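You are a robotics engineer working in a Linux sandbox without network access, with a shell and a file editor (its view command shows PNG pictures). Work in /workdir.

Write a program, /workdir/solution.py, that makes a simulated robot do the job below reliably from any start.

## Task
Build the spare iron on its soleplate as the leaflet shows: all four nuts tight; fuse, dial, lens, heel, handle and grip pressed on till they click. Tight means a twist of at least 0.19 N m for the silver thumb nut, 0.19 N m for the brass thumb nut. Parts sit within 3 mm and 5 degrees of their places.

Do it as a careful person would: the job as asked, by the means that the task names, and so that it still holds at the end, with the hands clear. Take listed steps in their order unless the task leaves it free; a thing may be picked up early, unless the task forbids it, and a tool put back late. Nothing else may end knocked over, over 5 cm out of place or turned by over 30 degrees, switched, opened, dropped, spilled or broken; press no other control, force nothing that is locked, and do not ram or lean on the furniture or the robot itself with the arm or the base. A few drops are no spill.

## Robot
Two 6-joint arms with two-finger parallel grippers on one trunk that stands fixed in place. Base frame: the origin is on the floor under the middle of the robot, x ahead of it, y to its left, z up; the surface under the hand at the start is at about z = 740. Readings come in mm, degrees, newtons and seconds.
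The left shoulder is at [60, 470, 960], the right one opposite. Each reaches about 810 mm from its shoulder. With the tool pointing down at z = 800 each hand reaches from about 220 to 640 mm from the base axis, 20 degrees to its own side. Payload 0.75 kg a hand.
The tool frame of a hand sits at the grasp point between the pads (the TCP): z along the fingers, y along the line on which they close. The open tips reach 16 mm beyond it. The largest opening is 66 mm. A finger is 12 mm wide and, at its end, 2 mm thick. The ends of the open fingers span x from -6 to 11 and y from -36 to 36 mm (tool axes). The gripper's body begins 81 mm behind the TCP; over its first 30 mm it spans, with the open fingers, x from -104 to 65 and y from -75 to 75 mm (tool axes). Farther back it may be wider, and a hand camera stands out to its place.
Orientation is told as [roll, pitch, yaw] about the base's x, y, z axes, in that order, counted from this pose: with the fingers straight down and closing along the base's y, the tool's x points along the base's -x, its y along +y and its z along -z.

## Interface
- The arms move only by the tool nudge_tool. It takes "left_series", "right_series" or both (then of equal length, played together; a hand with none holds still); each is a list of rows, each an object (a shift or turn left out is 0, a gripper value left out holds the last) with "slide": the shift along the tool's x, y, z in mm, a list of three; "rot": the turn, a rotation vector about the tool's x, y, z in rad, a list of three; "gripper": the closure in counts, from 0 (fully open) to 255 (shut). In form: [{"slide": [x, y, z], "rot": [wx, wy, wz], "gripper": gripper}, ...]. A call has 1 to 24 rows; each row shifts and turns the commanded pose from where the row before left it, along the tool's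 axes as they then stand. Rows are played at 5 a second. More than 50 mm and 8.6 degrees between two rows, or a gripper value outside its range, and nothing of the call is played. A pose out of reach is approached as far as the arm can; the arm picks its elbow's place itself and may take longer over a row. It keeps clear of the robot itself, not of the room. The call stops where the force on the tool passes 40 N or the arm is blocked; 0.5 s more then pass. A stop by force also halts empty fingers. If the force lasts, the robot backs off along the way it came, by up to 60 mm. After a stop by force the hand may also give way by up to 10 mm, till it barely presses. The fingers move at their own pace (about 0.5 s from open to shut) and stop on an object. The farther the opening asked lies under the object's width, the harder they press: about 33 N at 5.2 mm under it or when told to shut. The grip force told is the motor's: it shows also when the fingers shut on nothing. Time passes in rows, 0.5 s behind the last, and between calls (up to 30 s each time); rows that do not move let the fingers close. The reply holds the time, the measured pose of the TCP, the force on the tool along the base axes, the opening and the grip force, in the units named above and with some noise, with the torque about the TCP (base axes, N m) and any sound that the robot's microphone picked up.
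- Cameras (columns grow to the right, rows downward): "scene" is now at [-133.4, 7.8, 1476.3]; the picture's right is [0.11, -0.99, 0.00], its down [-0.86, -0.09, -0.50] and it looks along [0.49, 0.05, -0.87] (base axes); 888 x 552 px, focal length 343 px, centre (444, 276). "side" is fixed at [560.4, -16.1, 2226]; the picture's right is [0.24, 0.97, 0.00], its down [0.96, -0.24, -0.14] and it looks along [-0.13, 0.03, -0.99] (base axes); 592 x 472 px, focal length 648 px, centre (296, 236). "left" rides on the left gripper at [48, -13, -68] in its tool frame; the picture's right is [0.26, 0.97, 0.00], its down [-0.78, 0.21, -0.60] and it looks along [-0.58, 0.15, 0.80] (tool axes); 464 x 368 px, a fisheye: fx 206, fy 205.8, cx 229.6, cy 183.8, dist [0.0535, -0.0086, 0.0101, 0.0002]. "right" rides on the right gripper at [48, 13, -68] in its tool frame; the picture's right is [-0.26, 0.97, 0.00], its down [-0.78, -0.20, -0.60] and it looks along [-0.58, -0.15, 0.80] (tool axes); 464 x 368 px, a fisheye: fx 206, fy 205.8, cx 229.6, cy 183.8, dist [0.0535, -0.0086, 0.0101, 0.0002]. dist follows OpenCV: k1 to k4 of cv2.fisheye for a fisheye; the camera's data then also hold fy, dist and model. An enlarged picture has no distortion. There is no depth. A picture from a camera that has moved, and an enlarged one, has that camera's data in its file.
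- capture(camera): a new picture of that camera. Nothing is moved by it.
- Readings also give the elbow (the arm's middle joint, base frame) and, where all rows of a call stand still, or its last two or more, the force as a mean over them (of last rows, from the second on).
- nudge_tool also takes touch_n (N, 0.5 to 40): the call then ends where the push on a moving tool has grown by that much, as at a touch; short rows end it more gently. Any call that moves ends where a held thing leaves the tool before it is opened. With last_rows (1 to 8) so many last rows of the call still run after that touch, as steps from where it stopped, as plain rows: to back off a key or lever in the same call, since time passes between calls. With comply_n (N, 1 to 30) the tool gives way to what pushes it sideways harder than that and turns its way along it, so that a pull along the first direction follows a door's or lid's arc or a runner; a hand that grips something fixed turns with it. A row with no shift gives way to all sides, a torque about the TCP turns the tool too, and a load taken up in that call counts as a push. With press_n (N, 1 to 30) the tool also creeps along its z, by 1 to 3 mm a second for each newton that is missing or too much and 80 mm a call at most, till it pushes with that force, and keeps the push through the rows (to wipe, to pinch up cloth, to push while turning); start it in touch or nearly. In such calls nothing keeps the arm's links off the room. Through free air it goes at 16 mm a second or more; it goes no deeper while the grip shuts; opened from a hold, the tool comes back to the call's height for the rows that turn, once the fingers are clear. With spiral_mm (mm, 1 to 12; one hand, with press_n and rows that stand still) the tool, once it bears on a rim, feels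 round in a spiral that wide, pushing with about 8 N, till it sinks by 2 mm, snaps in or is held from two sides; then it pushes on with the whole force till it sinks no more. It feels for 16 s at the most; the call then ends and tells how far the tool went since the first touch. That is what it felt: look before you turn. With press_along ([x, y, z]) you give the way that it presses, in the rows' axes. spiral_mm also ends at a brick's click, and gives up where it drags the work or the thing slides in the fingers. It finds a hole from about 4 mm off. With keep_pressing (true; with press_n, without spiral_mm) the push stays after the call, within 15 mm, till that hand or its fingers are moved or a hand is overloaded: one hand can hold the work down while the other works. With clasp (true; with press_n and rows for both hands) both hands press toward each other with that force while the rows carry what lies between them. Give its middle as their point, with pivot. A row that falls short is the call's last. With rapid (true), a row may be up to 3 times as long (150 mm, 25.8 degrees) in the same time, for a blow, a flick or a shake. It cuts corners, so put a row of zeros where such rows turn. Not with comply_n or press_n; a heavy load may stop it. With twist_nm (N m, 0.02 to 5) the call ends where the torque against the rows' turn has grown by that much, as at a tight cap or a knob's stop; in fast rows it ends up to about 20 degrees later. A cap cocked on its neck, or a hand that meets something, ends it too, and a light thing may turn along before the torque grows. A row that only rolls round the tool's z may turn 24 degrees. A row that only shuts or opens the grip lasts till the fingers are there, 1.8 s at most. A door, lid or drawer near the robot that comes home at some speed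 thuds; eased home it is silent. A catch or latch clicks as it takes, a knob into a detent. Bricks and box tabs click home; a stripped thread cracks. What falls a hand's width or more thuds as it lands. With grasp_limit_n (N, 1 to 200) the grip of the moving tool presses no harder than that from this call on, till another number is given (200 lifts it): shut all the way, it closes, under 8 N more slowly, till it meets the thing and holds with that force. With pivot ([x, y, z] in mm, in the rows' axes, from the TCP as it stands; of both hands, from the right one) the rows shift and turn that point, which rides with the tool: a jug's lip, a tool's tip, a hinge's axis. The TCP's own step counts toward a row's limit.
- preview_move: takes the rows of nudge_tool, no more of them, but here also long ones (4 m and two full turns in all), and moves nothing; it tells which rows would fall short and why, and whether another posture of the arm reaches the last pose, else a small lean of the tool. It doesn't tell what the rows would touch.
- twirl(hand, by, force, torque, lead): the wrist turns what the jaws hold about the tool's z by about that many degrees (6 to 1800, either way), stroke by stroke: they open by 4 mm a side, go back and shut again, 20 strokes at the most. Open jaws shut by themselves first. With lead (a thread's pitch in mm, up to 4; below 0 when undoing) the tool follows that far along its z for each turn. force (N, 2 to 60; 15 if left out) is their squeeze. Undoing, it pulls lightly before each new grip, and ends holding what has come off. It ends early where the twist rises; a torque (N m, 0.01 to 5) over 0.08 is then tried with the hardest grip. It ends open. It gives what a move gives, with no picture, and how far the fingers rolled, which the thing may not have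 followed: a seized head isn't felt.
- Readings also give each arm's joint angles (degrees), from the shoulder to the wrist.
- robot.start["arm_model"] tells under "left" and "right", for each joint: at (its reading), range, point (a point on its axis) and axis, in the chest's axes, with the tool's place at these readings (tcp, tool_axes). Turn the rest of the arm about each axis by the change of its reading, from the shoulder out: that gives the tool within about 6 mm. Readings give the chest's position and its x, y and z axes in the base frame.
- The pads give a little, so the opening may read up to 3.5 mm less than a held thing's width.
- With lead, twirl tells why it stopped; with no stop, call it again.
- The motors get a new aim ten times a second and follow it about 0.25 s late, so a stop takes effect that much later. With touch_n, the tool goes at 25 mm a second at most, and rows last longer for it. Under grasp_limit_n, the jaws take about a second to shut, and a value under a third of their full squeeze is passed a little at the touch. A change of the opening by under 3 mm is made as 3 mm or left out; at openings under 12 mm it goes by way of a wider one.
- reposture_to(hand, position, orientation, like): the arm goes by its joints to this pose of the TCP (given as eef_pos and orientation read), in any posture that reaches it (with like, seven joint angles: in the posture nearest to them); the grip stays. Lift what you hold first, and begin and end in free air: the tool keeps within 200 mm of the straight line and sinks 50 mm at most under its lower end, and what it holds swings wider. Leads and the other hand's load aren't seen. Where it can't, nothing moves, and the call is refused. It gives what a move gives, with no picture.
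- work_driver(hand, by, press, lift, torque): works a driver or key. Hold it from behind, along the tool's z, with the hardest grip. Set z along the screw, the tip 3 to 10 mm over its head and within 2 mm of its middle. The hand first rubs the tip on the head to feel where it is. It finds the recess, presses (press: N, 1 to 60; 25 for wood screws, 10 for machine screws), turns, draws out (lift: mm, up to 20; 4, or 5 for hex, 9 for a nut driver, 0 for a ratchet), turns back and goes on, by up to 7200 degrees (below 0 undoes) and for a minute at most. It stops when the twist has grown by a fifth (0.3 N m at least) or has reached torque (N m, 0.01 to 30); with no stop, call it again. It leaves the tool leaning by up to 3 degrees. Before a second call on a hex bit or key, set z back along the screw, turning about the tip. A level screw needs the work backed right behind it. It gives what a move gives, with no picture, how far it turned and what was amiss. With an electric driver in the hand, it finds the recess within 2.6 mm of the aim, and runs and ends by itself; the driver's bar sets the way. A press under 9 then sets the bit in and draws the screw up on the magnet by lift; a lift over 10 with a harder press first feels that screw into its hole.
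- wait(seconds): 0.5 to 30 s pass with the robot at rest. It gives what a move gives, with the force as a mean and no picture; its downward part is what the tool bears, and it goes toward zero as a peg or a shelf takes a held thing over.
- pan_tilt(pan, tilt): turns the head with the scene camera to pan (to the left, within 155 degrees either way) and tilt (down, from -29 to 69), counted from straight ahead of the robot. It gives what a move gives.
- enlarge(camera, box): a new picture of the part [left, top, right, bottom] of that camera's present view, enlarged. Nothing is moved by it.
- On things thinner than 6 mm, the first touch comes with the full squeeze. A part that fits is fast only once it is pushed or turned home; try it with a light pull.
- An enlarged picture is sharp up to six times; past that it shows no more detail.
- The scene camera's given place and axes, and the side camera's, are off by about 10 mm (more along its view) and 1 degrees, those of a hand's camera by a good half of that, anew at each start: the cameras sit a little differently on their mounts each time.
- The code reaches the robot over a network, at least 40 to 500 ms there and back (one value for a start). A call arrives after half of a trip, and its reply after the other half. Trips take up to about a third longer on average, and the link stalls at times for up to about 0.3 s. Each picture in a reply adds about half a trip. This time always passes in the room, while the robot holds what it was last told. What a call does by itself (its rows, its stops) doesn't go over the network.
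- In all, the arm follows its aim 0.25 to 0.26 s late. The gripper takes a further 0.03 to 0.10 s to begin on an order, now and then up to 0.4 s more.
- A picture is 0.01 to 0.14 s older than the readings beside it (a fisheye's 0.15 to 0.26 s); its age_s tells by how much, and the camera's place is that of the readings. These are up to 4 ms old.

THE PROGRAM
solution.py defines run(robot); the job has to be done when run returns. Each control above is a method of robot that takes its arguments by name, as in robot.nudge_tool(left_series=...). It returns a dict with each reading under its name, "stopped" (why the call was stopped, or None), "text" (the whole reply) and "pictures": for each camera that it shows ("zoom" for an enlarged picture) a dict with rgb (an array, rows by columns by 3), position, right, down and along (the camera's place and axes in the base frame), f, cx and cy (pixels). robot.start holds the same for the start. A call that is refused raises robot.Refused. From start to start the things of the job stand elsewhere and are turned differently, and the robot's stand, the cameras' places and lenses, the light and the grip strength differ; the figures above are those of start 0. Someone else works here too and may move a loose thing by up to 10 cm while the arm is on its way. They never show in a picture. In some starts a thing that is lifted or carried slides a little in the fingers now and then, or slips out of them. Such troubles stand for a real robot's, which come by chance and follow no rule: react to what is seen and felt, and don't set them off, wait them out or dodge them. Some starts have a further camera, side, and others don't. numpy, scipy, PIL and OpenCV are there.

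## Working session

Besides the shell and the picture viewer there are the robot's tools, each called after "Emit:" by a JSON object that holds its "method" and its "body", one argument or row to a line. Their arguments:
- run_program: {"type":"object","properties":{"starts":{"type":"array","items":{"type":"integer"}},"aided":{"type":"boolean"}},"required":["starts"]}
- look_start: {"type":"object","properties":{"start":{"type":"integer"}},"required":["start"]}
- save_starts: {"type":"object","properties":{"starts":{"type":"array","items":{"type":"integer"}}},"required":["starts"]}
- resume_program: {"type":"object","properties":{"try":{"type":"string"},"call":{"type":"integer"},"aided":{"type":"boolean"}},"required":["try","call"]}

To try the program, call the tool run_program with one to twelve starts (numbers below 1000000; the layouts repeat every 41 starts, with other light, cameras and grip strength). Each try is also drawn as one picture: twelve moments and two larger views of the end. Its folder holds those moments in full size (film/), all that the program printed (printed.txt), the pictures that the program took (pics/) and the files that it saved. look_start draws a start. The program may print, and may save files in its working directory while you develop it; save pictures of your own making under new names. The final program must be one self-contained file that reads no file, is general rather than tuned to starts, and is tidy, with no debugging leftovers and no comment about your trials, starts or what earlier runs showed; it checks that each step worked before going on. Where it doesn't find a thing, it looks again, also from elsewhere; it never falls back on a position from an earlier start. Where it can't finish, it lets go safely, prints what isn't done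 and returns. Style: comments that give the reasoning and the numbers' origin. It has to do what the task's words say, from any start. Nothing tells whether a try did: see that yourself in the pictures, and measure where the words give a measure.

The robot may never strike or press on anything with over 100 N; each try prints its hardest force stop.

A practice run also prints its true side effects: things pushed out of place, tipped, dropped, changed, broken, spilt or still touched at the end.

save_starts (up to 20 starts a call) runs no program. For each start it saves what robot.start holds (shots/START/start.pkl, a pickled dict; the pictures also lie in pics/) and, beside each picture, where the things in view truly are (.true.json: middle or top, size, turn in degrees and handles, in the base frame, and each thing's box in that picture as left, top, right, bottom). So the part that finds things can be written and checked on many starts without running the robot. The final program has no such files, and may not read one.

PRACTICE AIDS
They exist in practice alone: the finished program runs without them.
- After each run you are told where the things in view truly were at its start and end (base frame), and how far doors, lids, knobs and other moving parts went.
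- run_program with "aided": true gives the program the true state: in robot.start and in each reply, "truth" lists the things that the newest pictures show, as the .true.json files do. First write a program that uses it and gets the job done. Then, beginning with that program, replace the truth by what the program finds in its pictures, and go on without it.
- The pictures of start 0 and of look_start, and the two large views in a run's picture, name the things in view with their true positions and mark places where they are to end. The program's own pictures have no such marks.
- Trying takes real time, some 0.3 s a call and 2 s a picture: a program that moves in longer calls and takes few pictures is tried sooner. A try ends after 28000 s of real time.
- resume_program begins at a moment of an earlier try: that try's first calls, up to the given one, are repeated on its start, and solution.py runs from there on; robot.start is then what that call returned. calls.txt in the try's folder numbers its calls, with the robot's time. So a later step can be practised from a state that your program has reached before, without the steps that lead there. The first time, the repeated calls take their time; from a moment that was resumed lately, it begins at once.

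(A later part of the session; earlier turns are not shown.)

Emit:
{"method": "run_program", "body": {
  "starts": [52,48,46,63,68,71,73,76,78,80,65,74],
  "aided": true
}}

```text
start 52: the program ran to its end; ended at 2511 s after 1231 calls; force stops 0; side effects: none; picture: runs/029_start52/film.png
truly, at the start (base frame, mm): brown heating element middle [452.0, 249.0, 758.0], turned -90.0 degrees; white insulating plate middle [540.0, 249.0, 758.0], turned -90.0 degrees; black pressure plate middle [697.0, 288.0, 757.0], turned 7.0 degrees; white spacer middle [366.0, 387.0, 748.0], turned 91.0 degrees; white spacer middle [494.0, 33.0, 747.0], turned 2.0 degrees; blue thermostat middle [703.0, 166.0, 760.0], turned -107.0 degrees; white terminal block middle [575.0, 65.0, 758.0], turned 131.0 degrees; teal skirt middle [606.0, -385.0, 760.0], turned -90.0 degrees; cream hood middle [470.0, -382.0, 767.0], turned -90.0 degrees; silver thumb nut middle [324.0, 186.0, 745.0], turned 77.0 degrees; silver thumb nut middle [367.0, 94.0, 753.0], turned -89.0 degrees; red fuse middle [595.0, 290.0, 755.0], turned 158.0 degrees; brass thumb nut middle [358.0, -446.0, 753.0], turned -10.0 degrees; brass thumb nut middle [371.0, -544.0, 753.0], turned -90.0 degrees; heat dial middle [486.0, -532.0, 754.0], turned 10.0 degrees; orange lamp lens middle [412.0, -518.0, 754.0], turned -75.0 degrees
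truly, at the end (base frame, mm): brown heating element middle [531.0, -113.0, 768.0], turned -92.0 degrees; white insulating plate middle [531.0, -113.0, 772.0], turned -91.0 degrees; black pressure plate middle [531.0, -113.0, 781.0], turned -92.0 degrees; white spacer middle [532.0, -62.0, 801.0], turned -151.0 degrees; white spacer middle [530.0, -140.0, 801.0], turned 35.0 degrees; blue thermostat middle [531.0, -101.0, 802.0], turned 88.0 degrees; white terminal block middle [533.0, -28.0, 776.0], turned 88.0 degrees; teal skirt middle [531.0, -109.0, 772.0], turned -91.0 degrees; cream hood middle [532.0, -109.0, 804.0], turned -90.0 degrees; silver thumb nut middle [531.0, -141.0, 787.0], turned 86.0 degrees; silver thumb nut middle [533.0, -61.0, 787.0], turned -54.0 degrees; red fuse middle [533.0, -28.0, 787.0], turned 88.0 degrees; brass thumb nut middle [531.0, -141.0, 819.0], turned 66.0 degrees; brass thumb nut middle [533.0, -61.0, 819.0], turned 21.0 degrees; heat dial middle [486.0, -532.0, 754.0], turned 10.0 degrees; orange lamp lens middle [412.0, -518.0, 754.0], turned -75.0 degrees
Stopped Trouble('the heel could not be fitted')
eleme:103 insul:102 press:125 silve:256 silve:222 termi:47 therm:126 space:60 space:110 fuse:124 skirt:103 hood:69 brass:252 brass:224 heel:FAIL505 cpu 288 mem 352

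start 48: the program ran to its end; ended at 2118 s after 1479 calls; force stops 0; side effects: none; picture: runs/029_start48/film.png
truly, at the start (base frame, mm): brown heating element middle [389.0, 505.0, 758.0], turned -87.0 degrees; white insulating plate middle [477.0, 511.0, 758.0], turned -87.0 degrees; black pressure plate middle [532.0, 537.0, 761.0], turned 99.0 degrees; white spacer middle [329.0, 396.0, 756.0], turned 101.0 degrees; white spacer middle [311.0, 310.0, 756.0], turned -81.0 degrees; blue thermostat middle [633.0, 513.0, 760.0], turned -177.0 degrees; white terminal block middle [568.0, 347.0, 758.0], turned -87.0 degrees; teal skirt middle [557.0, -125.0, 760.0], turned -90.0 degrees; cream hood middle [421.0, -123.0, 767.0], turned -90.0 degrees; silver thumb nut middle [399.0, 398.0, 753.0], turned 76.0 degrees; silver thumb nut middle [382.0, 336.0, 753.0], turned -87.0 degrees; red fuse middle [560.0, 396.0, 755.0], turned -132.0 degrees; brass thumb nut middle [322.0, -227.0, 753.0], turned -90.0 degrees; brass thumb nut middle [308.0, -284.0, 753.0], turned -14.0 degrees; heat dial middle [464.0, -297.0, 754.0], turned -1.0 degrees; orange lamp lens middle [417.0, -303.0, 754.0], turned -72.0 degrees
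truly, at the end (base frame, mm): brown heating element middle [481.0, 136.0, 768.0], turned -90.0 degrees; white insulating plate middle [481.0, 136.0, 772.0], turned -90.0 degrees; black pressure plate middle [481.0, 135.0, 781.0], turned -90.0 degrees; white spacer middle [481.0, 108.0, 801.0], turned 74.0 degrees; white spacer middle [481.0, 187.0, 801.0], turned -90.0 degrees; blue thermostat middle [481.0, 147.0, 802.0], turned 90.0 degrees; white terminal block middle [481.0, 219.0, 776.0], turned -89.0 degrees; teal skirt middle [482.0, 137.0, 772.0], turned -90.0 degrees; cream hood middle [482.0, 140.0, 804.0], turned -90.0 degrees; silver thumb nut middle [481.0, 187.0, 787.0], turned 102.0 degrees; silver thumb nut middle [481.0, 107.0, 787.0], turned -65.0 degrees; red fuse middle [481.0, 219.0, 787.0], turned -89.0 degrees; brass thumb nut middle [481.0, 107.0, 819.0], turned 156.0 degrees; heat dial middle [481.0, 147.0, 821.0], turned -90.0 degrees; orange lamp lens middle [482.0, 75.0, 820.0], turned -162.0 degrees; teal heel rest middle [481.0, 230.0, 815.0], turned -90.0 degrees
eleme:47 insul:52 press:68 silve:187 silve:185 termi:35 therm:38 space:38 space:39 fuse:50 skirt:94 hood:55 brass:215 brass:195 heel:436 lens:46 dial:92 handl:91 grip:81 cpu 164 mem 363

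start 46: the program ran to its end; ended at 1837 s after 1358 calls; force stops 0; side effects: none; picture: runs/029_start46/film.png
truly, at the start (base frame, mm): brown heating element middle [402.0, 399.0, 758.0], turned -90.0 degrees; white insulating plate middle [490.0, 399.0, 758.0], turned -90.0 degrees; black pressure plate middle [608.0, 412.0, 761.0], turned -99.0 degrees; white spacer middle [418.0, 278.0, 756.0], turned 176.0 degrees; white spacer middle [271.0, 234.0, 747.0], turned 88.0 degrees; blue thermostat middle [509.0, 263.0, 768.0], turned 2.0 degrees; white terminal block middle [558.0, 209.0, 758.0], turned -64.0 degrees; teal skirt middle [560.0, -228.0, 760.0], turned -90.0 degrees; cream hood middle [424.0, -225.0, 767.0], turned -90.0 degrees; silver thumb nut middle [273.0, 386.0, 745.0], turned 78.0 degrees; silver thumb nut middle [341.0, 249.0, 753.0], turned 52.0 degrees; red fuse middle [665.0, 292.0, 747.0], turned -74.0 degrees; brass thumb nut middle [307.0, -335.0, 753.0], turned -150.0 degrees; brass thumb nut middle [309.0, -419.0, 752.0], turned 119.0 degrees; heat dial middle [455.0, -370.0, 754.0], turned 135.0 degrees; orange lamp lens middle [374.0, -411.0, 754.0], turned -54.0 degrees
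truly, at the end (base frame, mm): brown heating element middle [482.0, 38.0, 768.0], turned -90.0 degrees; white insulating plate middle [481.0, 38.0, 772.0], turned -90.0 degrees; black pressure plate middle [482.0, 37.0, 781.0], turned -90.0 degrees; white spacer middle [482.0, 88.0, 801.0], turned 103.0 degrees; white spacer middle [481.0, 9.0, 801.0], turned 115.0 degrees; blue thermostat middle [483.0, 49.0, 802.0], turned 90.0 degrees; white terminal block middle [483.0, 121.0, 776.0], turned -89.0 degrees; teal skirt middle [482.0, 40.0, 772.0], turned -91.0 degrees; cream hood middle [482.0, 42.0, 804.0], turned -90.0 degrees; silver thumb nut middle [482.0, 9.0, 787.0], turned 172.0 degrees; silver thumb nut middle [482.0, 89.0, 787.0], turned 64.0 degrees; red fuse middle [483.0, 121.0, 787.0], turned -86.0 degrees; brass thumb nut middle [482.0, 9.0, 819.0], turned -21.0 degrees; brass thumb nut middle [482.0, 89.0, 819.0], turned -101.0 degrees; heat dial middle [483.0, 49.0, 821.0], turned -90.0 degrees; orange lamp lens middle [482.0, -24.0, 820.0], turned -106.0 degrees
eleme:46 insul:39 press:51 silve:177 silve:295 termi:40 therm:77 space:33 space:41 fuse:72 skirt:50 hood:50 brass:201 brass:278 heel:128 lens:61 dial:43 handl:42 grip:51 cpu 99 mem 332

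start 63: the program ran to its end; ended at 1941 s after 1222 calls; force stops 1, the hardest at 40 N; side effects: none; picture: runs/029_start63/film.png
truly, at the start (base frame, mm): brown heating element middle [452.0, 349.0, 758.0], turned -90.0 degrees; white insulating plate middle [540.0, 349.0, 758.0], turned -90.0 degrees; black pressure plate middle [597.0, 464.0, 753.0], turned 130.0 degrees; white spacer middle [322.0, 274.0, 748.0], turned -138.0 degrees; white spacer middle [359.0, 201.0, 756.0], turned -118.0 degrees; blue thermostat middle [655.0, 238.0, 768.0], turned 125.0 degrees; white terminal block middle [568.0, 156.0, 758.0], turned 136.0 degrees; teal skirt middle [595.0, -262.0, 760.0], turned -89.0 degrees; cream hood middle [474.0, -275.0, 767.0], turned -90.0 degrees; silver thumb nut middle [321.0, 423.0, 745.0], turned -72.0 degrees; silver thumb nut middle [456.0, 176.0, 753.0], turned 178.0 degrees; red fuse middle [705.0, 360.0, 747.0], turned 105.0 degrees; brass thumb nut middle [337.0, -364.0, 750.0], turned 61.0 degrees; brass thumb nut middle [375.0, -437.0, 753.0], turned -90.0 degrees; heat dial middle [462.0, -473.0, 752.0], turned 76.0 degrees; orange lamp lens middle [545.0, -473.0, 746.0], turned -87.0 degrees
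truly, at the end (base frame, mm): brown heating element middle [528.0, -13.0, 768.0], turned -91.0 degrees; white insulating plate middle [528.0, -14.0, 772.0], turned -91.0 degrees; black pressure plate middle [528.0, -13.0, 781.0], turned -91.0 degrees; white spacer middle [528.0, -41.0, 801.0], turned 172.0 degrees; white spacer middle [529.0, 38.0, 801.0], turned 89.0 degrees; blue thermostat middle [528.0, -2.0, 802.0], turned 89.0 degrees; white terminal block middle [530.0, 70.0, 776.0], turned 88.0 degrees; teal skirt middle [528.0, -12.0, 772.0], turned -91.0 degrees; cream hood middle [528.0, -8.0, 804.0], turned -90.0 degrees; silver thumb nut middle [528.0, -42.0, 787.0], turned 167.0 degrees; silver thumb nut middle [529.0, 38.0, 787.0], turned 140.0 degrees; red fuse middle [530.0, 70.0, 787.0], turned 89.0 degrees; brass thumb nut middle [529.0, 38.0, 819.0], turned -59.0 degrees; brass thumb nut middle [528.0, -42.0, 819.0], turned 44.0 degrees; heat dial middle [528.0, -2.0, 821.0], turned -89.0 degrees; orange lamp lens middle [528.0, -74.0, 820.0], turned -81.0 degrees
eleme:43 insul:43 press:112 silve:237 silve:224 termi:45 therm:35 space:47 space:40 fuse:57 skirt:79 hood:54 brass:248 brass:233 heel:120 lens:77 dial:80 handl:44 grip:51 cpu 83 mem 388

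start 68: the program ran to its end; ended at 1939 s after 1371 calls; force stops 4, the hardest at 40 N; side effects: none; picture: runs/029_start68/film.png
truly, at the start (base frame, mm): brown heating element middle [402.0, 499.0, 758.0], turned -90.0 degrees; white insulating plate middle [490.0, 499.0, 758.0], turned -90.0 degrees; black pressure plate middle [637.0, 572.0, 754.0], turned 131.0 degrees; white spacer middle [278.0, 359.0, 748.0], turned -118.0 degrees; white spacer middle [425.0, 282.0, 747.0], turned -169.0 degrees; blue thermostat middle [673.0, 434.0, 760.0], turned -153.0 degrees; white terminal block middle [522.0, 325.0, 758.0], turned 134.0 degrees; teal skirt middle [600.0, -155.0, 760.0], turned 1.0 degrees; cream hood middle [424.0, -125.0, 767.0], turned -90.0 degrees; silver thumb nut middle [316.0, 627.0, 745.0], turned -101.0 degrees; silver thumb nut middle [448.0, 345.0, 753.0], turned -58.0 degrees; red fuse middle [631.0, 379.0, 753.0], turned -125.0 degrees; brass thumb nut middle [291.0, -234.0, 752.0], turned 106.0 degrees; brass thumb nut middle [291.0, -308.0, 752.0], turned -25.0 degrees; heat dial middle [356.0, -301.0, 754.0], turned -102.0 degrees; orange lamp lens middle [419.0, -314.0, 754.0], turned -152.0 degrees
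truly, at the end (base frame, mm): brown heating element middle [481.0, 136.0, 768.0], turned -91.0 degrees; white insulating plate middle [481.0, 136.0, 772.0], turned -91.0 degrees; black pressure plate middle [481.0, 136.0, 781.0], turned -91.0 degrees; white spacer middle [484.0, 187.0, 801.0], turned 180.0 degrees; white spacer middle [481.0, 108.0, 801.0], turned -172.0 degrees; blue thermostat middle [482.0, 147.0, 802.0], turned -91.0 degrees; white terminal block middle [484.0, 220.0, 776.0], turned 88.0 degrees; teal skirt middle [482.0, 138.0, 772.0], turned -91.0 degrees; cream hood middle [481.0, 140.0, 804.0], turned -91.0 degrees; silver thumb nut middle [481.0, 108.0, 787.0], turned -100.0 degrees; silver thumb nut middle [483.0, 188.0, 787.0], turned 169.0 degrees; red fuse middle [484.0, 220.0, 787.0], turned 87.0 degrees; brass thumb nut middle [483.0, 188.0, 819.0], turned 21.0 degrees; brass thumb nut middle [481.0, 108.0, 819.0], turned -153.0 degrees; heat dial middle [482.0, 147.0, 821.0], turned -91.0 degrees; orange lamp lens middle [479.0, 74.0, 820.0], turned 143.0 degrees
eleme:44 insul:40 press:63 silve:198 silve:194 termi:77 therm:34 space:42 space:49 fuse:119 skirt:92 hood:51 brass:215 brass:194 heel:154 lens:78 dial:84 handl:61 grip:79 cpu 98 mem 332

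start 71: the program ran to its end; ended at 3342 s after 2244 calls; force stops 0; side effects: dry lens on the floor; picture: runs/029_start71/film.png
truly, at the start (base frame, mm): brown heating element middle [395.0, 451.0, 758.0], turned -89.0 degrees; white insulating plate middle [483.0, 453.0, 758.0], turned -89.0 degrees; black pressure plate middle [548.0, 510.0, 760.0], turned 121.0 degrees; white spacer middle [440.0, 343.0, 756.0], turned -89.0 degrees; white spacer middle [341.0, 232.0, 747.0], turned 4.0 degrees; blue thermostat middle [491.0, 320.0, 768.0], turned -84.0 degrees; white terminal block middle [600.0, 235.0, 749.0], turned -81.0 degrees; teal skirt middle [562.0, -173.0, 760.0], turned -91.0 degrees; cream hood middle [426.0, -169.0, 767.0], turned -91.0 degrees; silver thumb nut middle [348.0, 334.0, 753.0], turned -45.0 degrees; silver thumb nut middle [286.0, 255.0, 751.0], turned 37.0 degrees; red fuse middle [634.0, 347.0, 751.0], turned -126.0 degrees; brass thumb nut middle [304.0, -269.0, 753.0], turned 106.0 degrees; brass thumb nut middle [286.0, -353.0, 750.0], turned -19.0 degrees; heat dial middle [470.0, -324.0, 754.0], turned -91.0 degrees; orange lamp lens middle [428.0, -345.0, 754.0], turned -136.0 degrees
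truly, at the end (base frame, mm): brown heating element middle [483.0, 85.0, 768.0], turned -91.0 degrees; white insulating plate middle [483.0, 86.0, 772.0], turned -91.0 degrees; black pressure plate middle [483.0, 86.0, 781.0], turned -91.0 degrees; white spacer middle [482.0, 137.0, 801.0], turned -134.0 degrees; white spacer middle [481.0, 58.0, 801.0], turned -144.0 degrees; blue thermostat middle [482.0, 98.0, 802.0], turned -91.0 degrees; white terminal block middle [483.0, 169.0, 776.0], turned -91.0 degrees; teal skirt middle [482.0, 87.0, 772.0], turned -90.0 degrees; cream hood middle [481.0, 89.0, 804.0], turned -91.0 degrees; silver thumb nut middle [483.0, 137.0, 787.0], turned -12.0 degrees; silver thumb nut middle [482.0, 57.0, 787.0], turned -129.0 degrees; red fuse middle [483.0, 169.0, 787.0], turned 88.0 degrees; brass thumb nut middle [482.0, 57.0, 819.0], turned 70.0 degrees; brass thumb nut middle [483.0, 137.0, 819.0], turned 180.0 degrees; heat dial middle [470.0, -324.0, 754.0], turned -90.0 degrees; orange lamp lens middle [-398.0, -546.0, 6.0], turned -30.0 degrees
Stopped Trouble('the lens could not be fitted')
eleme:60 insul:56 press:71 silve:191 silve:190 termi:105 therm:44 space:57 space:46 fuse:73 skirt:103 hood:108 brass:210 brass:234 heel:133 lens:FAIL1588 cpu 496 mem 445

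start 73: the program ran to its end; ended at 1802 s after 1330 calls; force stops 0; side effects: none; picture: runs/029_start73/film.png
truly, at the start (base frame, mm): brown heating element middle [383.0, 503.0, 758.0], turned -84.0 degrees; white insulating plate middle [471.0, 512.0, 758.0], turned -84.0 degrees; black pressure plate middle [600.0, 585.0, 755.0], turned 144.0 degrees; white spacer middle [437.0, 399.0, 756.0], turned -84.0 degrees; white spacer middle [399.0, 317.0, 756.0], turned 114.0 degrees; blue thermostat middle [539.0, 428.0, 768.0], turned -178.0 degrees; white terminal block middle [569.0, 352.0, 758.0], turned -84.0 degrees; teal skirt middle [560.0, -128.0, 760.0], turned -90.0 degrees; cream hood middle [424.0, -125.0, 767.0], turned -90.0 degrees; silver thumb nut middle [291.0, 387.0, 753.0], turned 0.0 degrees; silver thumb nut middle [326.0, 343.0, 753.0], turned 45.0 degrees; red fuse middle [576.0, 473.0, 755.0], turned -87.0 degrees; brass thumb nut middle [325.0, -230.0, 753.0], turned -90.0 degrees; brass thumb nut middle [325.0, -287.0, 753.0], turned -90.0 degrees; heat dial middle [456.0, -260.0, 754.0], turned -95.0 degrees; orange lamp lens middle [418.0, -310.0, 754.0], turned 68.0 degrees
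truly, at the end (base frame, mm): brown heating element middle [481.0, 136.0, 768.0], turned -90.0 degrees; white insulating plate middle [481.0, 137.0, 772.0], turned -90.0 degrees; black pressure plate middle [481.0, 137.0, 781.0], turned -90.0 degrees; white spacer middle [481.0, 109.0, 801.0], turned -158.0 degrees; white spacer middle [480.0, 189.0, 801.0], turned 69.0 degrees; blue thermostat middle [481.0, 148.0, 802.0], turned 90.0 degrees; white terminal block middle [481.0, 221.0, 776.0], turned -90.0 degrees; teal skirt middle [481.0, 139.0, 772.0], turned -90.0 degrees; cream hood middle [481.0, 142.0, 804.0], turned -90.0 degrees; silver thumb nut middle [481.0, 108.0, 787.0], turned -16.0 degrees; silver thumb nut middle [481.0, 188.0, 787.0], turned 50.0 degrees; red fuse middle [481.0, 221.0, 787.0], turned -90.0 degrees; brass thumb nut middle [481.0, 108.0, 819.0], turned 7.0 degrees; heat dial middle [481.0, 148.0, 821.0], turned -89.0 degrees; orange lamp lens middle [481.0, 76.0, 820.0], turned -9.0 degrees; teal heel rest middle [481.0, 232.0, 815.0], turned -90.0 degrees
eleme:79 insul:47 press:62 silve:182 silve:176 termi:35 therm:34 space:57 space:50 fuse:53 skirt:85 hood:49 brass:246 brass:197 heel:112 lens:69 dial:48 handl:69 grip:86 cpu 78 mem 339

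start 76: the program ran to its end; ended at 2390 s after 1422 calls; force stops 2, the hardest at 40 N; side effects: none; picture: runs/029_start76/film.png
truly, at the start (base frame, mm): brown heating element middle [502.0, 449.0, 758.0], turned -90.0 degrees; white insulating plate middle [590.0, 449.0, 758.0], turned -90.0 degrees; black pressure plate middle [666.0, 553.0, 754.0], turned -79.0 degrees; white spacer middle [506.0, 320.0, 756.0], turned 4.0 degrees; white spacer middle [558.0, 261.0, 756.0], turned 154.0 degrees; blue thermostat middle [656.0, 326.0, 768.0], turned 81.0 degrees; white terminal block middle [651.0, 271.0, 758.0], turned 133.0 degrees; teal skirt middle [660.0, -178.0, 760.0], turned -90.0 degrees; cream hood middle [524.0, -175.0, 767.0], turned -90.0 degrees; silver thumb nut middle [397.0, 334.0, 753.0], turned -137.0 degrees; silver thumb nut middle [456.0, 295.0, 753.0], turned 136.0 degrees; red fuse middle [644.0, 415.0, 755.0], turned 158.0 degrees; brass thumb nut middle [425.0, -280.0, 753.0], turned -90.0 degrees; brass thumb nut middle [425.0, -337.0, 753.0], turned -90.0 degrees; heat dial middle [570.0, -330.0, 754.0], turned -90.0 degrees; orange lamp lens middle [474.0, -329.0, 754.0], turned -6.0 degrees
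truly, at the end (base frame, mm): brown heating element middle [580.0, 89.0, 768.0], turned -91.0 degrees; white insulating plate middle [580.0, 89.0, 772.0], turned -91.0 degrees; black pressure plate middle [580.0, 89.0, 781.0], turned -90.0 degrees; white spacer middle [581.0, 140.0, 801.0], turned -111.0 degrees; white spacer middle [580.0, 61.0, 801.0], turned 52.0 degrees; blue thermostat middle [580.0, 101.0, 802.0], turned 90.0 degrees; white terminal block middle [582.0, 173.0, 776.0], turned 89.0 degrees; teal skirt middle [581.0, 90.0, 772.0], turned -91.0 degrees; cream hood middle [581.0, 92.0, 804.0], turned -90.0 degrees; silver thumb nut middle [581.0, 140.0, 787.0], turned 169.0 degrees; silver thumb nut middle [580.0, 60.0, 787.0], turned 81.0 degrees; red fuse middle [582.0, 173.0, 787.0], turned 88.0 degrees; brass thumb nut middle [580.0, 60.0, 819.0], turned -53.0 degrees; heat dial middle [580.0, 101.0, 821.0], turned -91.0 degrees; orange lamp lens middle [581.0, 26.0, 820.0], turned -78.0 degrees; teal heel rest middle [580.0, 182.0, 815.0], turned -92.0 degrees
eleme:48 insul:49 press:69 silve:341 silve:261 termi:36 therm:39 space:50 space:42 fuse:67 skirt:104 hood:100 brass:362 brass:273 heel:155 lens:52 dial:87 handl:110 grip:67 cpu 94 mem 332

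start 78: the program ran to its end; ended at 2630 s after 1555 calls; force stops 0; side effects: none; picture: runs/029_start78/film.png
truly, at the start (base frame, mm): brown heating element middle [452.0, 349.0, 758.0], turned -90.0 degrees; white insulating plate middle [539.0, 349.0, 758.0], turned -90.0 degrees; black pressure plate middle [634.0, 386.0, 763.0], turned -167.0 degrees; white spacer middle [489.0, 460.0, 747.0], turned -179.0 degrees; white spacer middle [536.0, 146.0, 756.0], turned 45.0 degrees; blue thermostat middle [602.0, 226.0, 768.0], turned -150.0 degrees; white terminal block middle [635.0, 125.0, 749.0], turned 94.0 degrees; teal skirt middle [610.0, -278.0, 760.0], turned -90.0 degrees; cream hood middle [474.0, -275.0, 767.0], turned -90.0 degrees; silver thumb nut middle [508.0, 249.0, 753.0], turned -118.0 degrees; silver thumb nut middle [397.0, 201.0, 753.0], turned -179.0 degrees; red fuse middle [744.0, 298.0, 747.0], turned 127.0 degrees; brass thumb nut middle [375.0, -380.0, 753.0], turned -90.0 degrees; brass thumb nut middle [351.0, -337.0, 753.0], turned -105.0 degrees; heat dial middle [518.0, -452.0, 754.0], turned -114.0 degrees; orange lamp lens middle [597.0, -489.0, 747.0], turned -159.0 degrees
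truly, at the end (base frame, mm): brown heating element middle [529.0, -11.0, 768.0], turned -89.0 degrees; white insulating plate middle [529.0, -11.0, 772.0], turned -89.0 degrees; black pressure plate middle [529.0, -11.0, 781.0], turned -89.0 degrees; white spacer middle [529.0, -40.0, 801.0], turned 84.0 degrees; white spacer middle [529.0, 39.0, 801.0], turned -158.0 degrees; blue thermostat middle [528.0, 0.0, 802.0], turned -89.0 degrees; white terminal block middle [528.0, 72.0, 776.0], turned -91.0 degrees; teal skirt middle [528.0, -10.0, 772.0], turned -91.0 degrees; cream hood middle [529.0, -9.0, 804.0], turned -90.0 degrees; silver thumb nut middle [528.0, -41.0, 787.0], turned 50.0 degrees; silver thumb nut middle [529.0, 39.0, 787.0], turned 103.0 degrees; red fuse middle [528.0, 72.0, 787.0], turned -92.0 degrees; brass thumb nut middle [528.0, -41.0, 819.0], turned 109.0 degrees; heat dial middle [528.0, 0.0, 821.0], turned -91.0 degrees; orange lamp lens middle [529.0, -74.0, 820.0], turned 157.0 degrees; teal heel rest middle [529.0, 81.0, 815.0], turned -93.0 degrees
eleme:56 insul:46 press:152 silve:273 silve:275 termi:133 therm:61 space:90 space:73 fuse:264 skirt:67 hood:60 brass:267 brass:256 heel:146 lens:127 dial:49 handl:54 grip:102 cpu 98 mem 406

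start 80: the program ran to its end; ended at 2023 s after 1389 calls; force stops 1, the hardest at 40 N; side effects: none; picture: runs/029_start80/film.png
truly, at the start (base frame, mm): brown heating element middle [452.0, 349.0, 758.0], turned -90.0 degrees; white insulating plate middle [540.0, 349.0, 758.0], turned -90.0 degrees; black pressure plate middle [604.0, 458.0, 754.0], turned 109.0 degrees; white spacer middle [355.0, 469.0, 748.0], turned -3.0 degrees; white spacer middle [380.0, 164.0, 756.0], turned 51.0 degrees; blue thermostat middle [548.0, 232.0, 768.0], turned 36.0 degrees; white terminal block middle [648.0, 170.0, 758.0], turned -112.0 degrees; teal skirt middle [610.0, -278.0, 760.0], turned -90.0 degrees; cream hood middle [474.0, -275.0, 767.0], turned -90.0 degrees; silver thumb nut middle [347.0, 246.0, 753.0], turned -101.0 degrees; silver thumb nut middle [521.0, 179.0, 753.0], turned -146.0 degrees; red fuse middle [708.0, 273.0, 747.0], turned 58.0 degrees; brass thumb nut middle [348.0, -396.0, 753.0], turned -102.0 degrees; brass thumb nut middle [375.0, -437.0, 753.0], turned -90.0 degrees; heat dial middle [520.0, -430.0, 754.0], turned -90.0 degrees; orange lamp lens middle [418.0, -482.0, 746.0], turned 32.0 degrees
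truly, at the end (base frame, mm): brown heating element middle [529.0, -14.0, 768.0], turned -91.0 degrees; white insulating plate middle [529.0, -14.0, 772.0], turned -91.0 degrees; black pressure plate middle [529.0, -13.0, 781.0], turned -90.0 degrees; white spacer middle [529.0, -42.0, 801.0], turned 41.0 degrees; white spacer middle [530.0, 37.0, 801.0], turned -51.0 degrees; blue thermostat middle [529.0, -1.0, 802.0], turned 90.0 degrees; white terminal block middle [530.0, 70.0, 776.0], turned -92.0 degrees; teal skirt middle [529.0, -12.0, 772.0], turned -91.0 degrees; cream hood middle [529.0, -8.0, 804.0], turned -89.0 degrees; silver thumb nut middle [529.0, -42.0, 787.0], turned -149.0 degrees; silver thumb nut middle [530.0, 38.0, 787.0], turned 172.0 degrees; red fuse middle [530.0, 70.0, 787.0], turned 88.0 degrees; brass thumb nut middle [529.0, -42.0, 819.0], turned -42.0 degrees; brass thumb nut middle [529.0, 38.0, 819.0], turned 18.0 degrees; heat dial middle [529.0, -1.0, 821.0], turned -89.0 degrees; orange lamp lens middle [530.0, -74.0, 820.0], turned 86.0 degrees
eleme:45 insul:34 press:114 silve:228 silve:242 termi:81 therm:51 space:37 space:50 fuse:55 skirt:53 hood:53 brass:223 brass:232 heel:170 lens:93 dial:42 handl:80 grip:71 cpu 113 mem 388

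start 65: the program ran to its end; ended at 1969 s after 1298 calls; force stops 2, the hardest at 42 N; side effects: none; picture: runs/029_start65/film.png
truly, at the start (base frame, mm): brown heating element middle [452.0, 349.0, 758.0], turned -90.0 degrees; white insulating plate middle [540.0, 349.0, 758.0], turned -90.0 degrees; black pressure plate middle [603.0, 432.0, 755.0], turned -41.0 degrees; white spacer middle [330.0, 258.0, 747.0], turned 75.0 degrees; white spacer middle [454.0, 176.0, 756.0], turned 104.0 degrees; blue thermostat middle [624.0, 287.0, 768.0], turned -30.0 degrees; white terminal block middle [657.0, 169.0, 758.0], turned 23.0 degrees; teal skirt middle [610.0, -278.0, 760.0], turned -90.0 degrees; cream hood middle [474.0, -275.0, 767.0], turned -90.0 degrees; silver thumb nut middle [349.0, 206.0, 753.0], turned -123.0 degrees; silver thumb nut middle [341.0, 156.0, 752.0], turned -71.0 degrees; red fuse middle [544.0, 211.0, 755.0], turned -144.0 degrees; brass thumb nut middle [375.0, -380.0, 753.0], turned -90.0 degrees; brass thumb nut middle [337.0, -463.0, 750.0], turned 63.0 degrees; heat dial middle [498.0, -425.0, 754.0], turned -23.0 degrees; orange lamp lens middle [600.0, -498.0, 747.0], turned 174.0 degrees
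truly, at the end (base frame, mm): brown heating element middle [531.0, -13.0, 768.0], turned -90.0 degrees; white insulating plate middle [531.0, -13.0, 772.0], turned -90.0 degrees; black pressure plate middle [531.0, -12.0, 781.0], turned -89.0 degrees; white spacer middle [531.0, -40.0, 801.0], turned 129.0 degrees; white spacer middle [531.0, 39.0, 801.0], turned -2.0 degrees; blue thermostat middle [530.0, 0.0, 802.0], turned -89.0 degrees; white terminal block middle [530.0, 71.0, 776.0], turned 91.0 degrees; teal skirt middle [531.0, -11.0, 772.0], turned -90.0 degrees; cream hood middle [531.0, -9.0, 804.0], turned -91.0 degrees; silver thumb nut middle [531.0, -41.0, 787.0], turned 128.0 degrees; silver thumb nut middle [531.0, 39.0, 787.0], turned 60.0 degrees; red fuse middle [530.0, 71.0, 787.0], turned 90.0 degrees; brass thumb nut middle [531.0, -41.0, 819.0], turned -36.0 degrees; brass thumb nut middle [531.0, 39.0, 819.0], turned -88.0 degrees; heat dial middle [530.0, 0.0, 821.0], turned -90.0 degrees; orange lamp lens middle [530.0, -75.0, 820.0], turned 64.0 degrees
eleme:41 insul:36 press:58 silve:235 silve:249 termi:109 therm:66 space:37 space:36 fuse:58 skirt:53 hood:51 brass:224 brass:226 heel:134 lens:115 dial:42 handl:55 grip:78 cpu 82 mem 389

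start 74: the program ran to its end; ended at 2058 s after 1399 calls; force stops 0; side effects: none; picture: runs/029_start74/film.png
truly, at the start (base frame, mm): brown heating element middle [452.0, 349.0, 758.0], turned -90.0 degrees; white insulating plate middle [540.0, 349.0, 758.0], turned -90.0 degrees; black pressure plate middle [579.0, 448.0, 755.0], turned -57.0 degrees; white spacer middle [493.0, 459.0, 747.0], turned 170.0 degrees; white spacer middle [367.0, 203.0, 756.0], turned -95.0 degrees; blue thermostat middle [706.0, 276.0, 760.0], turned 170.0 degrees; white terminal block middle [622.0, 180.0, 758.0], turned -90.0 degrees; teal skirt middle [610.0, -278.0, 760.0], turned -90.0 degrees; cream hood middle [474.0, -275.0, 767.0], turned -90.0 degrees; silver thumb nut middle [322.0, 243.0, 745.0], turned -142.0 degrees; silver thumb nut middle [537.0, 181.0, 753.0], turned 169.0 degrees; red fuse middle [691.0, 418.0, 747.0], turned -177.0 degrees; brass thumb nut middle [375.0, -380.0, 753.0], turned -90.0 degrees; brass thumb nut middle [375.0, -437.0, 753.0], turned -90.0 degrees; heat dial middle [520.0, -430.0, 754.0], turned -90.0 degrees; orange lamp lens middle [465.0, -490.0, 746.0], turned 44.0 degrees
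truly, at the end (base frame, mm): brown heating element middle [528.0, -13.0, 768.0], turned -91.0 degrees; white insulating plate middle [527.0, -13.0, 772.0], turned -91.0 degrees; black pressure plate middle [527.0, -12.0, 781.0], turned -90.0 degrees; white spacer middle [528.0, -40.0, 801.0], turned -96.0 degrees; white spacer middle [528.0, 40.0, 801.0], turned -171.0 degrees; blue thermostat middle [527.0, -1.0, 802.0], turned 90.0 degrees; white terminal block middle [528.0, 72.0, 776.0], turned -91.0 degrees; teal skirt middle [527.0, -9.0, 772.0], turned -91.0 degrees; cream hood middle [527.0, -8.0, 804.0], turned -91.0 degrees; silver thumb nut middle [527.0, -41.0, 787.0], turned 87.0 degrees; silver thumb nut middle [528.0, 39.0, 787.0], turned 121.0 degrees; red fuse middle [528.0, 72.0, 787.0], turned -89.0 degrees; heat dial middle [527.0, -1.0, 821.0], turned -91.0 degrees; orange lamp lens middle [525.0, -73.0, 820.0], turned 112.0 degrees; teal heel rest middle [528.0, 82.0, 815.0], turned -93.0 degrees; cream handle middle [527.0, 15.0, 841.0], turned -91.0 degrees
eleme:43 insul:36 press:60 silve:275 silve:237 termi:76 therm:35 space:35 space:42 fuse:78 skirt:55 hood:52 brass:269 brass:316 heel:162 lens:93 dial:40 handl:40 grip:47 cpu 104 mem 388
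```

```bash
cd /workdir; for d in runs/029_start*; do echo "${d#runs/029_} $(grep -o 'heard: [^|]*' $d/spy.txt | cut -c8- | tr -d '\n' | sed 's/snap/S/g; s/pop/P/g; s/thud/T/g; s/[ ,]//g') | $(grep TROUBLE $d/notes.txt | cut -d' ' -f5- | cut -c1-60 | sort | uniq -c | sed 's/  */ /g' | tr '\n' ';')"; done; show(){ awk -v a="STEP $2" '$0~a{f=1;print;next} /STEP/{f=0} f' runs/$1/notes.txt | grep -vE ' (sight|neighbour|hoist0|draw|lookout|guide) ' | cut -c1-150; }; show 029_start71 lens | head -60
```

```text
start46 SSSSSS |  1 brass nut something is in the way of the fingers at the bras; 3 silver nut the fingers do not get down round the silver nut; 1 thermostat the thermostat is not where it was;
start48 SSSSSS |  4 heel no hand can get at the heel; 2 heel the heel has slid in the fingers;
start52 S |  12 heel no hand can get at the heel; 1 skirt something is in the way of the fingers at the skirt;
start63 SSSSSS |  1 pressure plate the part slipped out of the fingers; 1 skirt the part slipped out of the fingers;
start65 SSPSSSSS |  1 silver nut something is in the way of the fingers at the sil; 1 terminal block something is in the way of the fingers at the;
start68 SSSSSS |  1 fuse something is in the way of the fingers at the fuse; 1 terminal block the terminal block is not where it was;
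start71 SST |  1 brass nut the fingers do not get down round the brass nut; 1 lens no hand can get at the lens; 5 lens the lens is not where it was; 5 lens the lens is nowhere to be seen; 1 lens the lens slipped out of the fingers;
start73 SSSSSS |  1 element the part slipped out of the fingers;
start74 SSSSSSPS |  2 brass nut the fingers do not get down round the brass nut; 1 heel the heel has slid in the fingers; 2 silver nut something is in the way of the fingers at the sil;
start76 SSSSSS |  1 brass nut the hand was stopped while turning (stopped in row; 1 silver nut the hand was stopped while turning (stopped in ro; 1 silver nut the part slipped out of the fingers;
start78 SSPSSSSS |  1 fuse the fuse is not on its place; 1 pressure plate the fingers did not shut on the pressure plat;
start80 SSSSSS |  1 handle the part slipped out of the fingers; 1 pressure plate the part slipped out of the fingers; 1 terminal block the terminal block is not where it was;
#1113 t1748 l STEP lens 
#1113 t1748 l route lens 0.4 1 8 False
#1118 t1757 r examine lens [121] sup 0.05 n145 step [ 5.4  2.6 -1.9] [-0.   0.1  0.1]
#1118 t1757 r trial lens [122] sup 0.13 n125 step [0.4 0.3 0. ] [ 0.3 -5.4 -1.5]
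#1122 t1763 r examine lens [123] sup 0.13 n166 step [ 6.6 -0.8 -3.4] [-0.4 -1.3 -0.3]
#1122 t1763 r trial lens [124] sup 0.18 n129 step [-0.1 -0.3 -0. ] [-0.  -3.4  0.1]
#1126 t1769 r examine lens [125] sup 0.06 n166 step [ 4.8  1.4 -4.1] [-0.3 -0.7 -0.3]
#1126 t1769 r trial lens [126] sup 0.09 n136 step [-0.6  0.3  0. ] [-0.6 -3.6 -0.5]
#1130 t1776 r examine lens [127] sup 0.06 n163 step [-0.   2.1 -0.1] [-0.  -1.2  0.3]
#1130 t1776 r trial lens [128] sup 0.18 n176 step [0.6 0.2 0. ] [ 1.   6.1 -1.2]
#1134 t1782 r examine lens [129] sup 0.05 n166 step [ 5.5  2.3 -4.3] [ 0.1 -1.6 -0.2]
#1134 t1782 r trial lens [130] sup 0.09 n110 step [-0.6 -0.   0. ] [ 1.  -0.4  0.7]
#1134 t1782 r TROUBLE lens the lens is not where it was
#1147 t0 - search s003 lens 0.86/0.98 at [351. -47.  15.] up [0.  0.1 1. ]
#1147 t0 - survey  [] [] [-6.   0.2] [-7.   1.6]
#1147 t0 - route lens 0.4 1 9 False
#1152 t1806 r examine lens [131] sup 0.80 n166 step [-0.4 -1.5 -1.4] [-1.3  0.  -0.3]
#1161 t1816 r grasp lens -0.2 [-0.3  2.2 -0.2] 36.0 [  22.1   46.9   78.2   13.7   79.1 -148.8]
#1162 t1817 r width lens 12.8 14
#1163 t1818 r hoist  0.0 [ 1.3  0.2 -0.7] 504.9 428.5 None
#1164 t1818 r TROUBLE lens the lens slipped out of the fingers
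#1178 t0 - search s004 lens 0.37/0.29 at [405. 113.  15.] up [-1.   0.2  0. ]
#1178 t0 - survey  [] [] [-5.9  0.2] [-6.9  1.6]
#1178 t0 - route lens 7.9 1 68 [ 223.5 -110.    14.7]
#1183 t1850 r examine lens [132] sup 0.10 n241 step [ 0.4 -2.   1.3] [-1.9 -4.5 -3.2]
#1183 t1850 r trial lens [133] sup 0.22 n148 step [-0.  0. -0.] [0.3 0.  0.1]
#1183 t1850 r route lens 7.3 1 75 [ 223.5 -110.    14.7]
#1187 t1861 r examine lens [134] sup 0.30 n90 step [ 3.   0.9 -2.3] [ 0.3 -0.1  0.8]
#1187 t1861 r trial lens [135] sup 0.40 n41 step [0. 0. 0.] [ 0.4  0.  -0.1]
#1191 t1866 r examine lens [136] sup 0.31 n47 step [ 3.5 -0.8 -3.7] [1.  0.2 1.9]
#1191 t1866 r trial lens [137] sup 0.68 n118 step [0. 0. 0.] [-0.  0. -0.]
#1192 t1871 r route lens 
#1192 t1871 r TROUBLE lens no hand can get at the lens
#1205 t0 - search s005 lens 0.37/0.29 at [405. 112.  15.] up [-1.   0.2  0. ]
#1205 t0 - survey  [] [] [-5.9  0.2] [-6.9  1.6]
#1205 t0 - route lens 7.6 1 114 [ 223.5 -110.    14.7]
#1210 t1906 r examine lens [138] sup 0.09 n243 step [ 1.6 -0.6  0.9] [-0.3  0.5 -4.2]
#1210 t1906 r trial lens [139] sup 0.32 n222 step [-0.  -0.8 -0. ] [-7.7  0.1 -0.4]
#1210 t1906 r route lens 7.7 1 77 [ 223.5 -110.    14.7]
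#1214 t1917 r examine lens [140] sup 0.31 n71 step [ 3.5  4.2 -0.4] [-1.3 -0.1  0.7]
#1214 t1917 r trial lens [141] sup 0.33 n50 step [ 0.1 -0.   0. ] [ 0.9 -0.3 -0.7]
#1218 t1922 r examine lens [142] sup 0.44 n60 step [ 1.5 -6.  -7.6] [ 0.5 -0.1 -0.7]
#1218 t1922 r trial lens [143] sup 0.59 n114 step [0. 0. 0.] [-0.  0. -0.]
#1219 t1926 r route lens 7.8 1 75 [ 223.5 -110.    14.7]
#1223 t1930 r examine lens [144] sup 0.29 n46 step [-0.4 -0.5  0. ] [ 0.2 -0.   0.5]
#1223 t1930 r trial lens [145] sup 0.19 n222 step [ 0.4 -0.2 -0. ] [ 1.1 -4.6  1.4]
#1227 t1936 r examine lens [146] sup 0.48 n59 step [-1.1  3.2  3.4] [0.6 0.4 2.2]
#1227 t1936 r trial lens [147] sup 0.71 n105 step [-0.2  0.4  0.4] [ 0.  0. -0.]
#1228 t1939 r route lens 7.6 1 68 [ 223.5 -110.    14.7]
#1232 t1944 r examine lens [148] sup 0.09 n37 step [ 1.9  1.  -0.2] [-0.3  0.7 -0.1]
#1232 t1944 r trial lens [149] sup 0.49 n45 step [ 0. -0.  0.] [-0.2 -0.1  0.1]
#1236 t1951 r examine lens [150] sup 0.11 n14 step [ 0.7 -0.1 -0.3] [-0.   0.1  0. ]
#1236 t1951 r trial lens [151] sup 0.32 n283 step [ 0.  -0.3 -0. ] [0.1 1.  0.9]
#1240 t1958 r examine lens [152] sup 0.00 n0 step [0. 0. 0.] [0. 0. 0.]
#1240 t1958 r trial lens [153] sup 0.29 n300 step [0.  0.5 0. ] [-3.1  0.1 -0.2]
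#1245 t1968 r examine lens [154] sup 0.04 n227 step [ 4.4 -0.5  1.4] [-0.5  1.1  1.8]
#1245 t1968 r trial lens [155] sup 0.49 n107 step [-0.  0. -0.] [-0.  -0.  -0.1]
#1250 t1978 r examine lens [156] sup 0.00 n0 step [0. 0. 0.] [0. 0. 0.]
#1250 t1978 r trial lens [157] sup 0.15 n214 step [-1.5  0.3  0.2] [-0.2 -2.5  0.5]
#1250 t1978 r TROUBLE lens the lens is not where it was
```

```bash
cd /workdir; show(){ awk -v a="STEP $2" '$0~a{f=1;print;next} /STEP/{f=0} f' runs/$1/notes.txt | grep -vE ' (sight|neighbour|hoist0|draw|lookout|guide) ' | cut -c1-170; }; show 029_start52 heel | head -70
```

```text
#1033 t1996 r STEP heel 
#1033 t1996 r route heel 
#1037 t2004 r examine heel [115] sup 0.74 n442 step [-0.6 -0.1 -0.6] [0.7 2.1 1.5]
#1037 t2004 r route heel 
#1037 t2004 r shove heel [296.6 279.   16.3] [345.9 254.3   8.1] [304.5 219.6   8.1] [288.6 270.5  16.3] -32.9
#1045 t2028 r shoved heel [ 0.8 -0.2 -3.6]
#1047 t2031 r TROUBLE heel no hand can get at the heel
#1055 t0 - search s003 heel 0.77/0.63 at [284. 276.  17.] up [-0.9  0.   0.5] handle 0.66/0.82 at [ 227. -190.   35.] up [-0.1 -0.   1. ]
#1055 t0 - survey  ['handle'] [] [ 2.1 -1.2] [ 7.3 -3.7]
#1055 t0 - route heel 
#1059 t2057 r examine heel [116] sup 0.75 n404 step [-0.3 -0.9 -1.6] [ 3.  -0.8 -0.5]
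#1059 t2057 r route heel 
#1059 t2057 r TROUBLE heel no hand can get at the heel
#1067 t0 - search s004 heel 0.79/0.62 at [283. 276.  17.] up [-0.9  0.   0.5]
#1067 t0 - survey  [] [] [ 2.  -1.2] [ 7.4 -3.8]
#1067 t0 - route heel 
#1071 t2083 r examine heel [117] sup 0.75 n409 step [-0.7 -0.6 -1.4] [ 3.8 -0.6 -0.3]
#1071 t2083 r route heel 
#1071 t2083 r TROUBLE heel no hand can get at the heel
#1079 t0 - search s005 heel 0.79/0.63 at [283. 276.  17.] up [-0.9  0.   0.5]
#1079 t0 - survey  [] [] [ 2.  -1.2] [ 7.4 -3.8]
#1079 t0 - route heel 
#1083 t2109 r examine heel [118] sup 0.75 n411 step [-0.6 -0.6 -1.4] [ 4.2 -0.6 -0.2]
#1083 t2109 r route heel 
#1083 t2109 r TROUBLE heel no hand can get at the heel
#1091 t0 - search s006 heel 0.78/0.64 at [283. 276.  17.] up [-0.9  0.   0.5]
#1091 t0 - survey  [] [] [ 2.  -1.1] [ 7.5 -3.8]
#1091 t0 - route heel 
#1095 t2135 r examine heel [119] sup 0.75 n407 step [-0.7 -0.7 -1. ] [ 3.3 -0.8 -0.4]
#1095 t2135 r route heel 
#1095 t2135 r TROUBLE heel no hand can get at the heel
#1103 t0 - search s007 heel 0.78/0.63 at [283. 276.  17.] up [-0.9  0.   0.5]
#1103 t0 - survey  [] [] [ 1.9 -1.2] [ 7.5 -3.8]
#1103 t0 - route heel 
#1107 t2162 r examine heel [120] sup 0.75 n406 step [-0.8 -0.6 -1. ] [ 3.8 -0.7 -0.3]
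#1107 t2162 r route heel 
#1107 t2162 r TROUBLE heel no hand can get at the heel
#1115 t0 - search s008 heel 0.78/0.64 at [283. 276.  17.] up [-0.9  0.   0.5]
#1115 t0 - survey  [] [] [ 1.9 -1.2] [ 7.5 -3.8]
#1115 t0 - route heel 
#1119 t2188 r examine heel [121] sup 0.76 n406 step [-0.7 -0.7 -0.6] [ 3.1 -0.9 -0.4]
#1119 t2188 r route heel 
#1119 t2188 r shove heel [282.7 275.1  16.1] [313.5 249.3  17.6] [267.5 232.6  17.6] [262.8 270.3  16.1] -32.2
#1127 t2210 r shoved heel [ 0.7 -0.3 -5.4]
#1129 t2213 r TROUBLE heel no hand can get at the heel
#1137 t0 - search s009 heel 0.61/0.47 at [258. 276.  17.] up [-0.9  0.   0.5]
#1137 t0 - survey  [] [] [ 1.9 -1.2] [ 7.5 -3.8]
#1137 t0 - route heel 
#1141 t2234 r examine heel [122] sup 0.70 n439 step [-0.7 -1.7 -0.4] [ 1.4 -1.1 -0.6]
#1141 t2234 r route heel 
#1141 t2234 r shove heel [257.6 274.7  16.2] [263.1 222.4   6.9] [214.9 230.9   6.9] [245.8 274.   16.2] -33.3
#1149 t2256 r shoved heel [ 0.7 -1.2 -1.7]
#1151 t2260 r TROUBLE heel no hand can get at the heel
#1161 t0 - search s010 heel 0.57/0.24 at [246. 279.  17.] up [-0.9  0.   0.5]
#1161 t0 - survey  [] [] [ 1.9 -1.2] [ 7.5 -3.8]
#1161 t0 - route heel 
#1165 t2303 r examine heel [123] sup 0.66 n464 step [ 0.1 -1.6 -1.6] [-0.2  0.5  0.3]
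#1165 t2303 r route heel 
#1165 t2303 r TROUBLE heel no hand can get at the heel
#1173 t0 - search s011 
#1173 t0 - survey  [] ['heel'] [ 1.9 -1.2] [ 7.5 -3.8]
#1178 t2349 r search s012 heel 0.57/0.75 at [247. 281.  17.] up [-0.9  0.   0.5]
#1178 t2349 r found by hand heel [246.7 280.9  17.1] [-0.9  0.   0.5]
#1178 t2349 r route heel 
#1182 t2358 r examine heel [124] sup 0.63 n504 step [ 0.3  0.3 -0.7] [-0.2 -0.4 -0.5]
#1182 t2358 r route heel 
#1182 t2358 r TROUBLE heel no hand can get at the heel
#1190 t0 - search s013 
#1190 t0 - survey  [] ['heel'] [ 1.9 -1.2] [ 7.5 -3.8]
#1195 t2397 r search s014 heel 0.56/0.75 at [247. 281.  17.] up [-0.9  0.   0.5]
```

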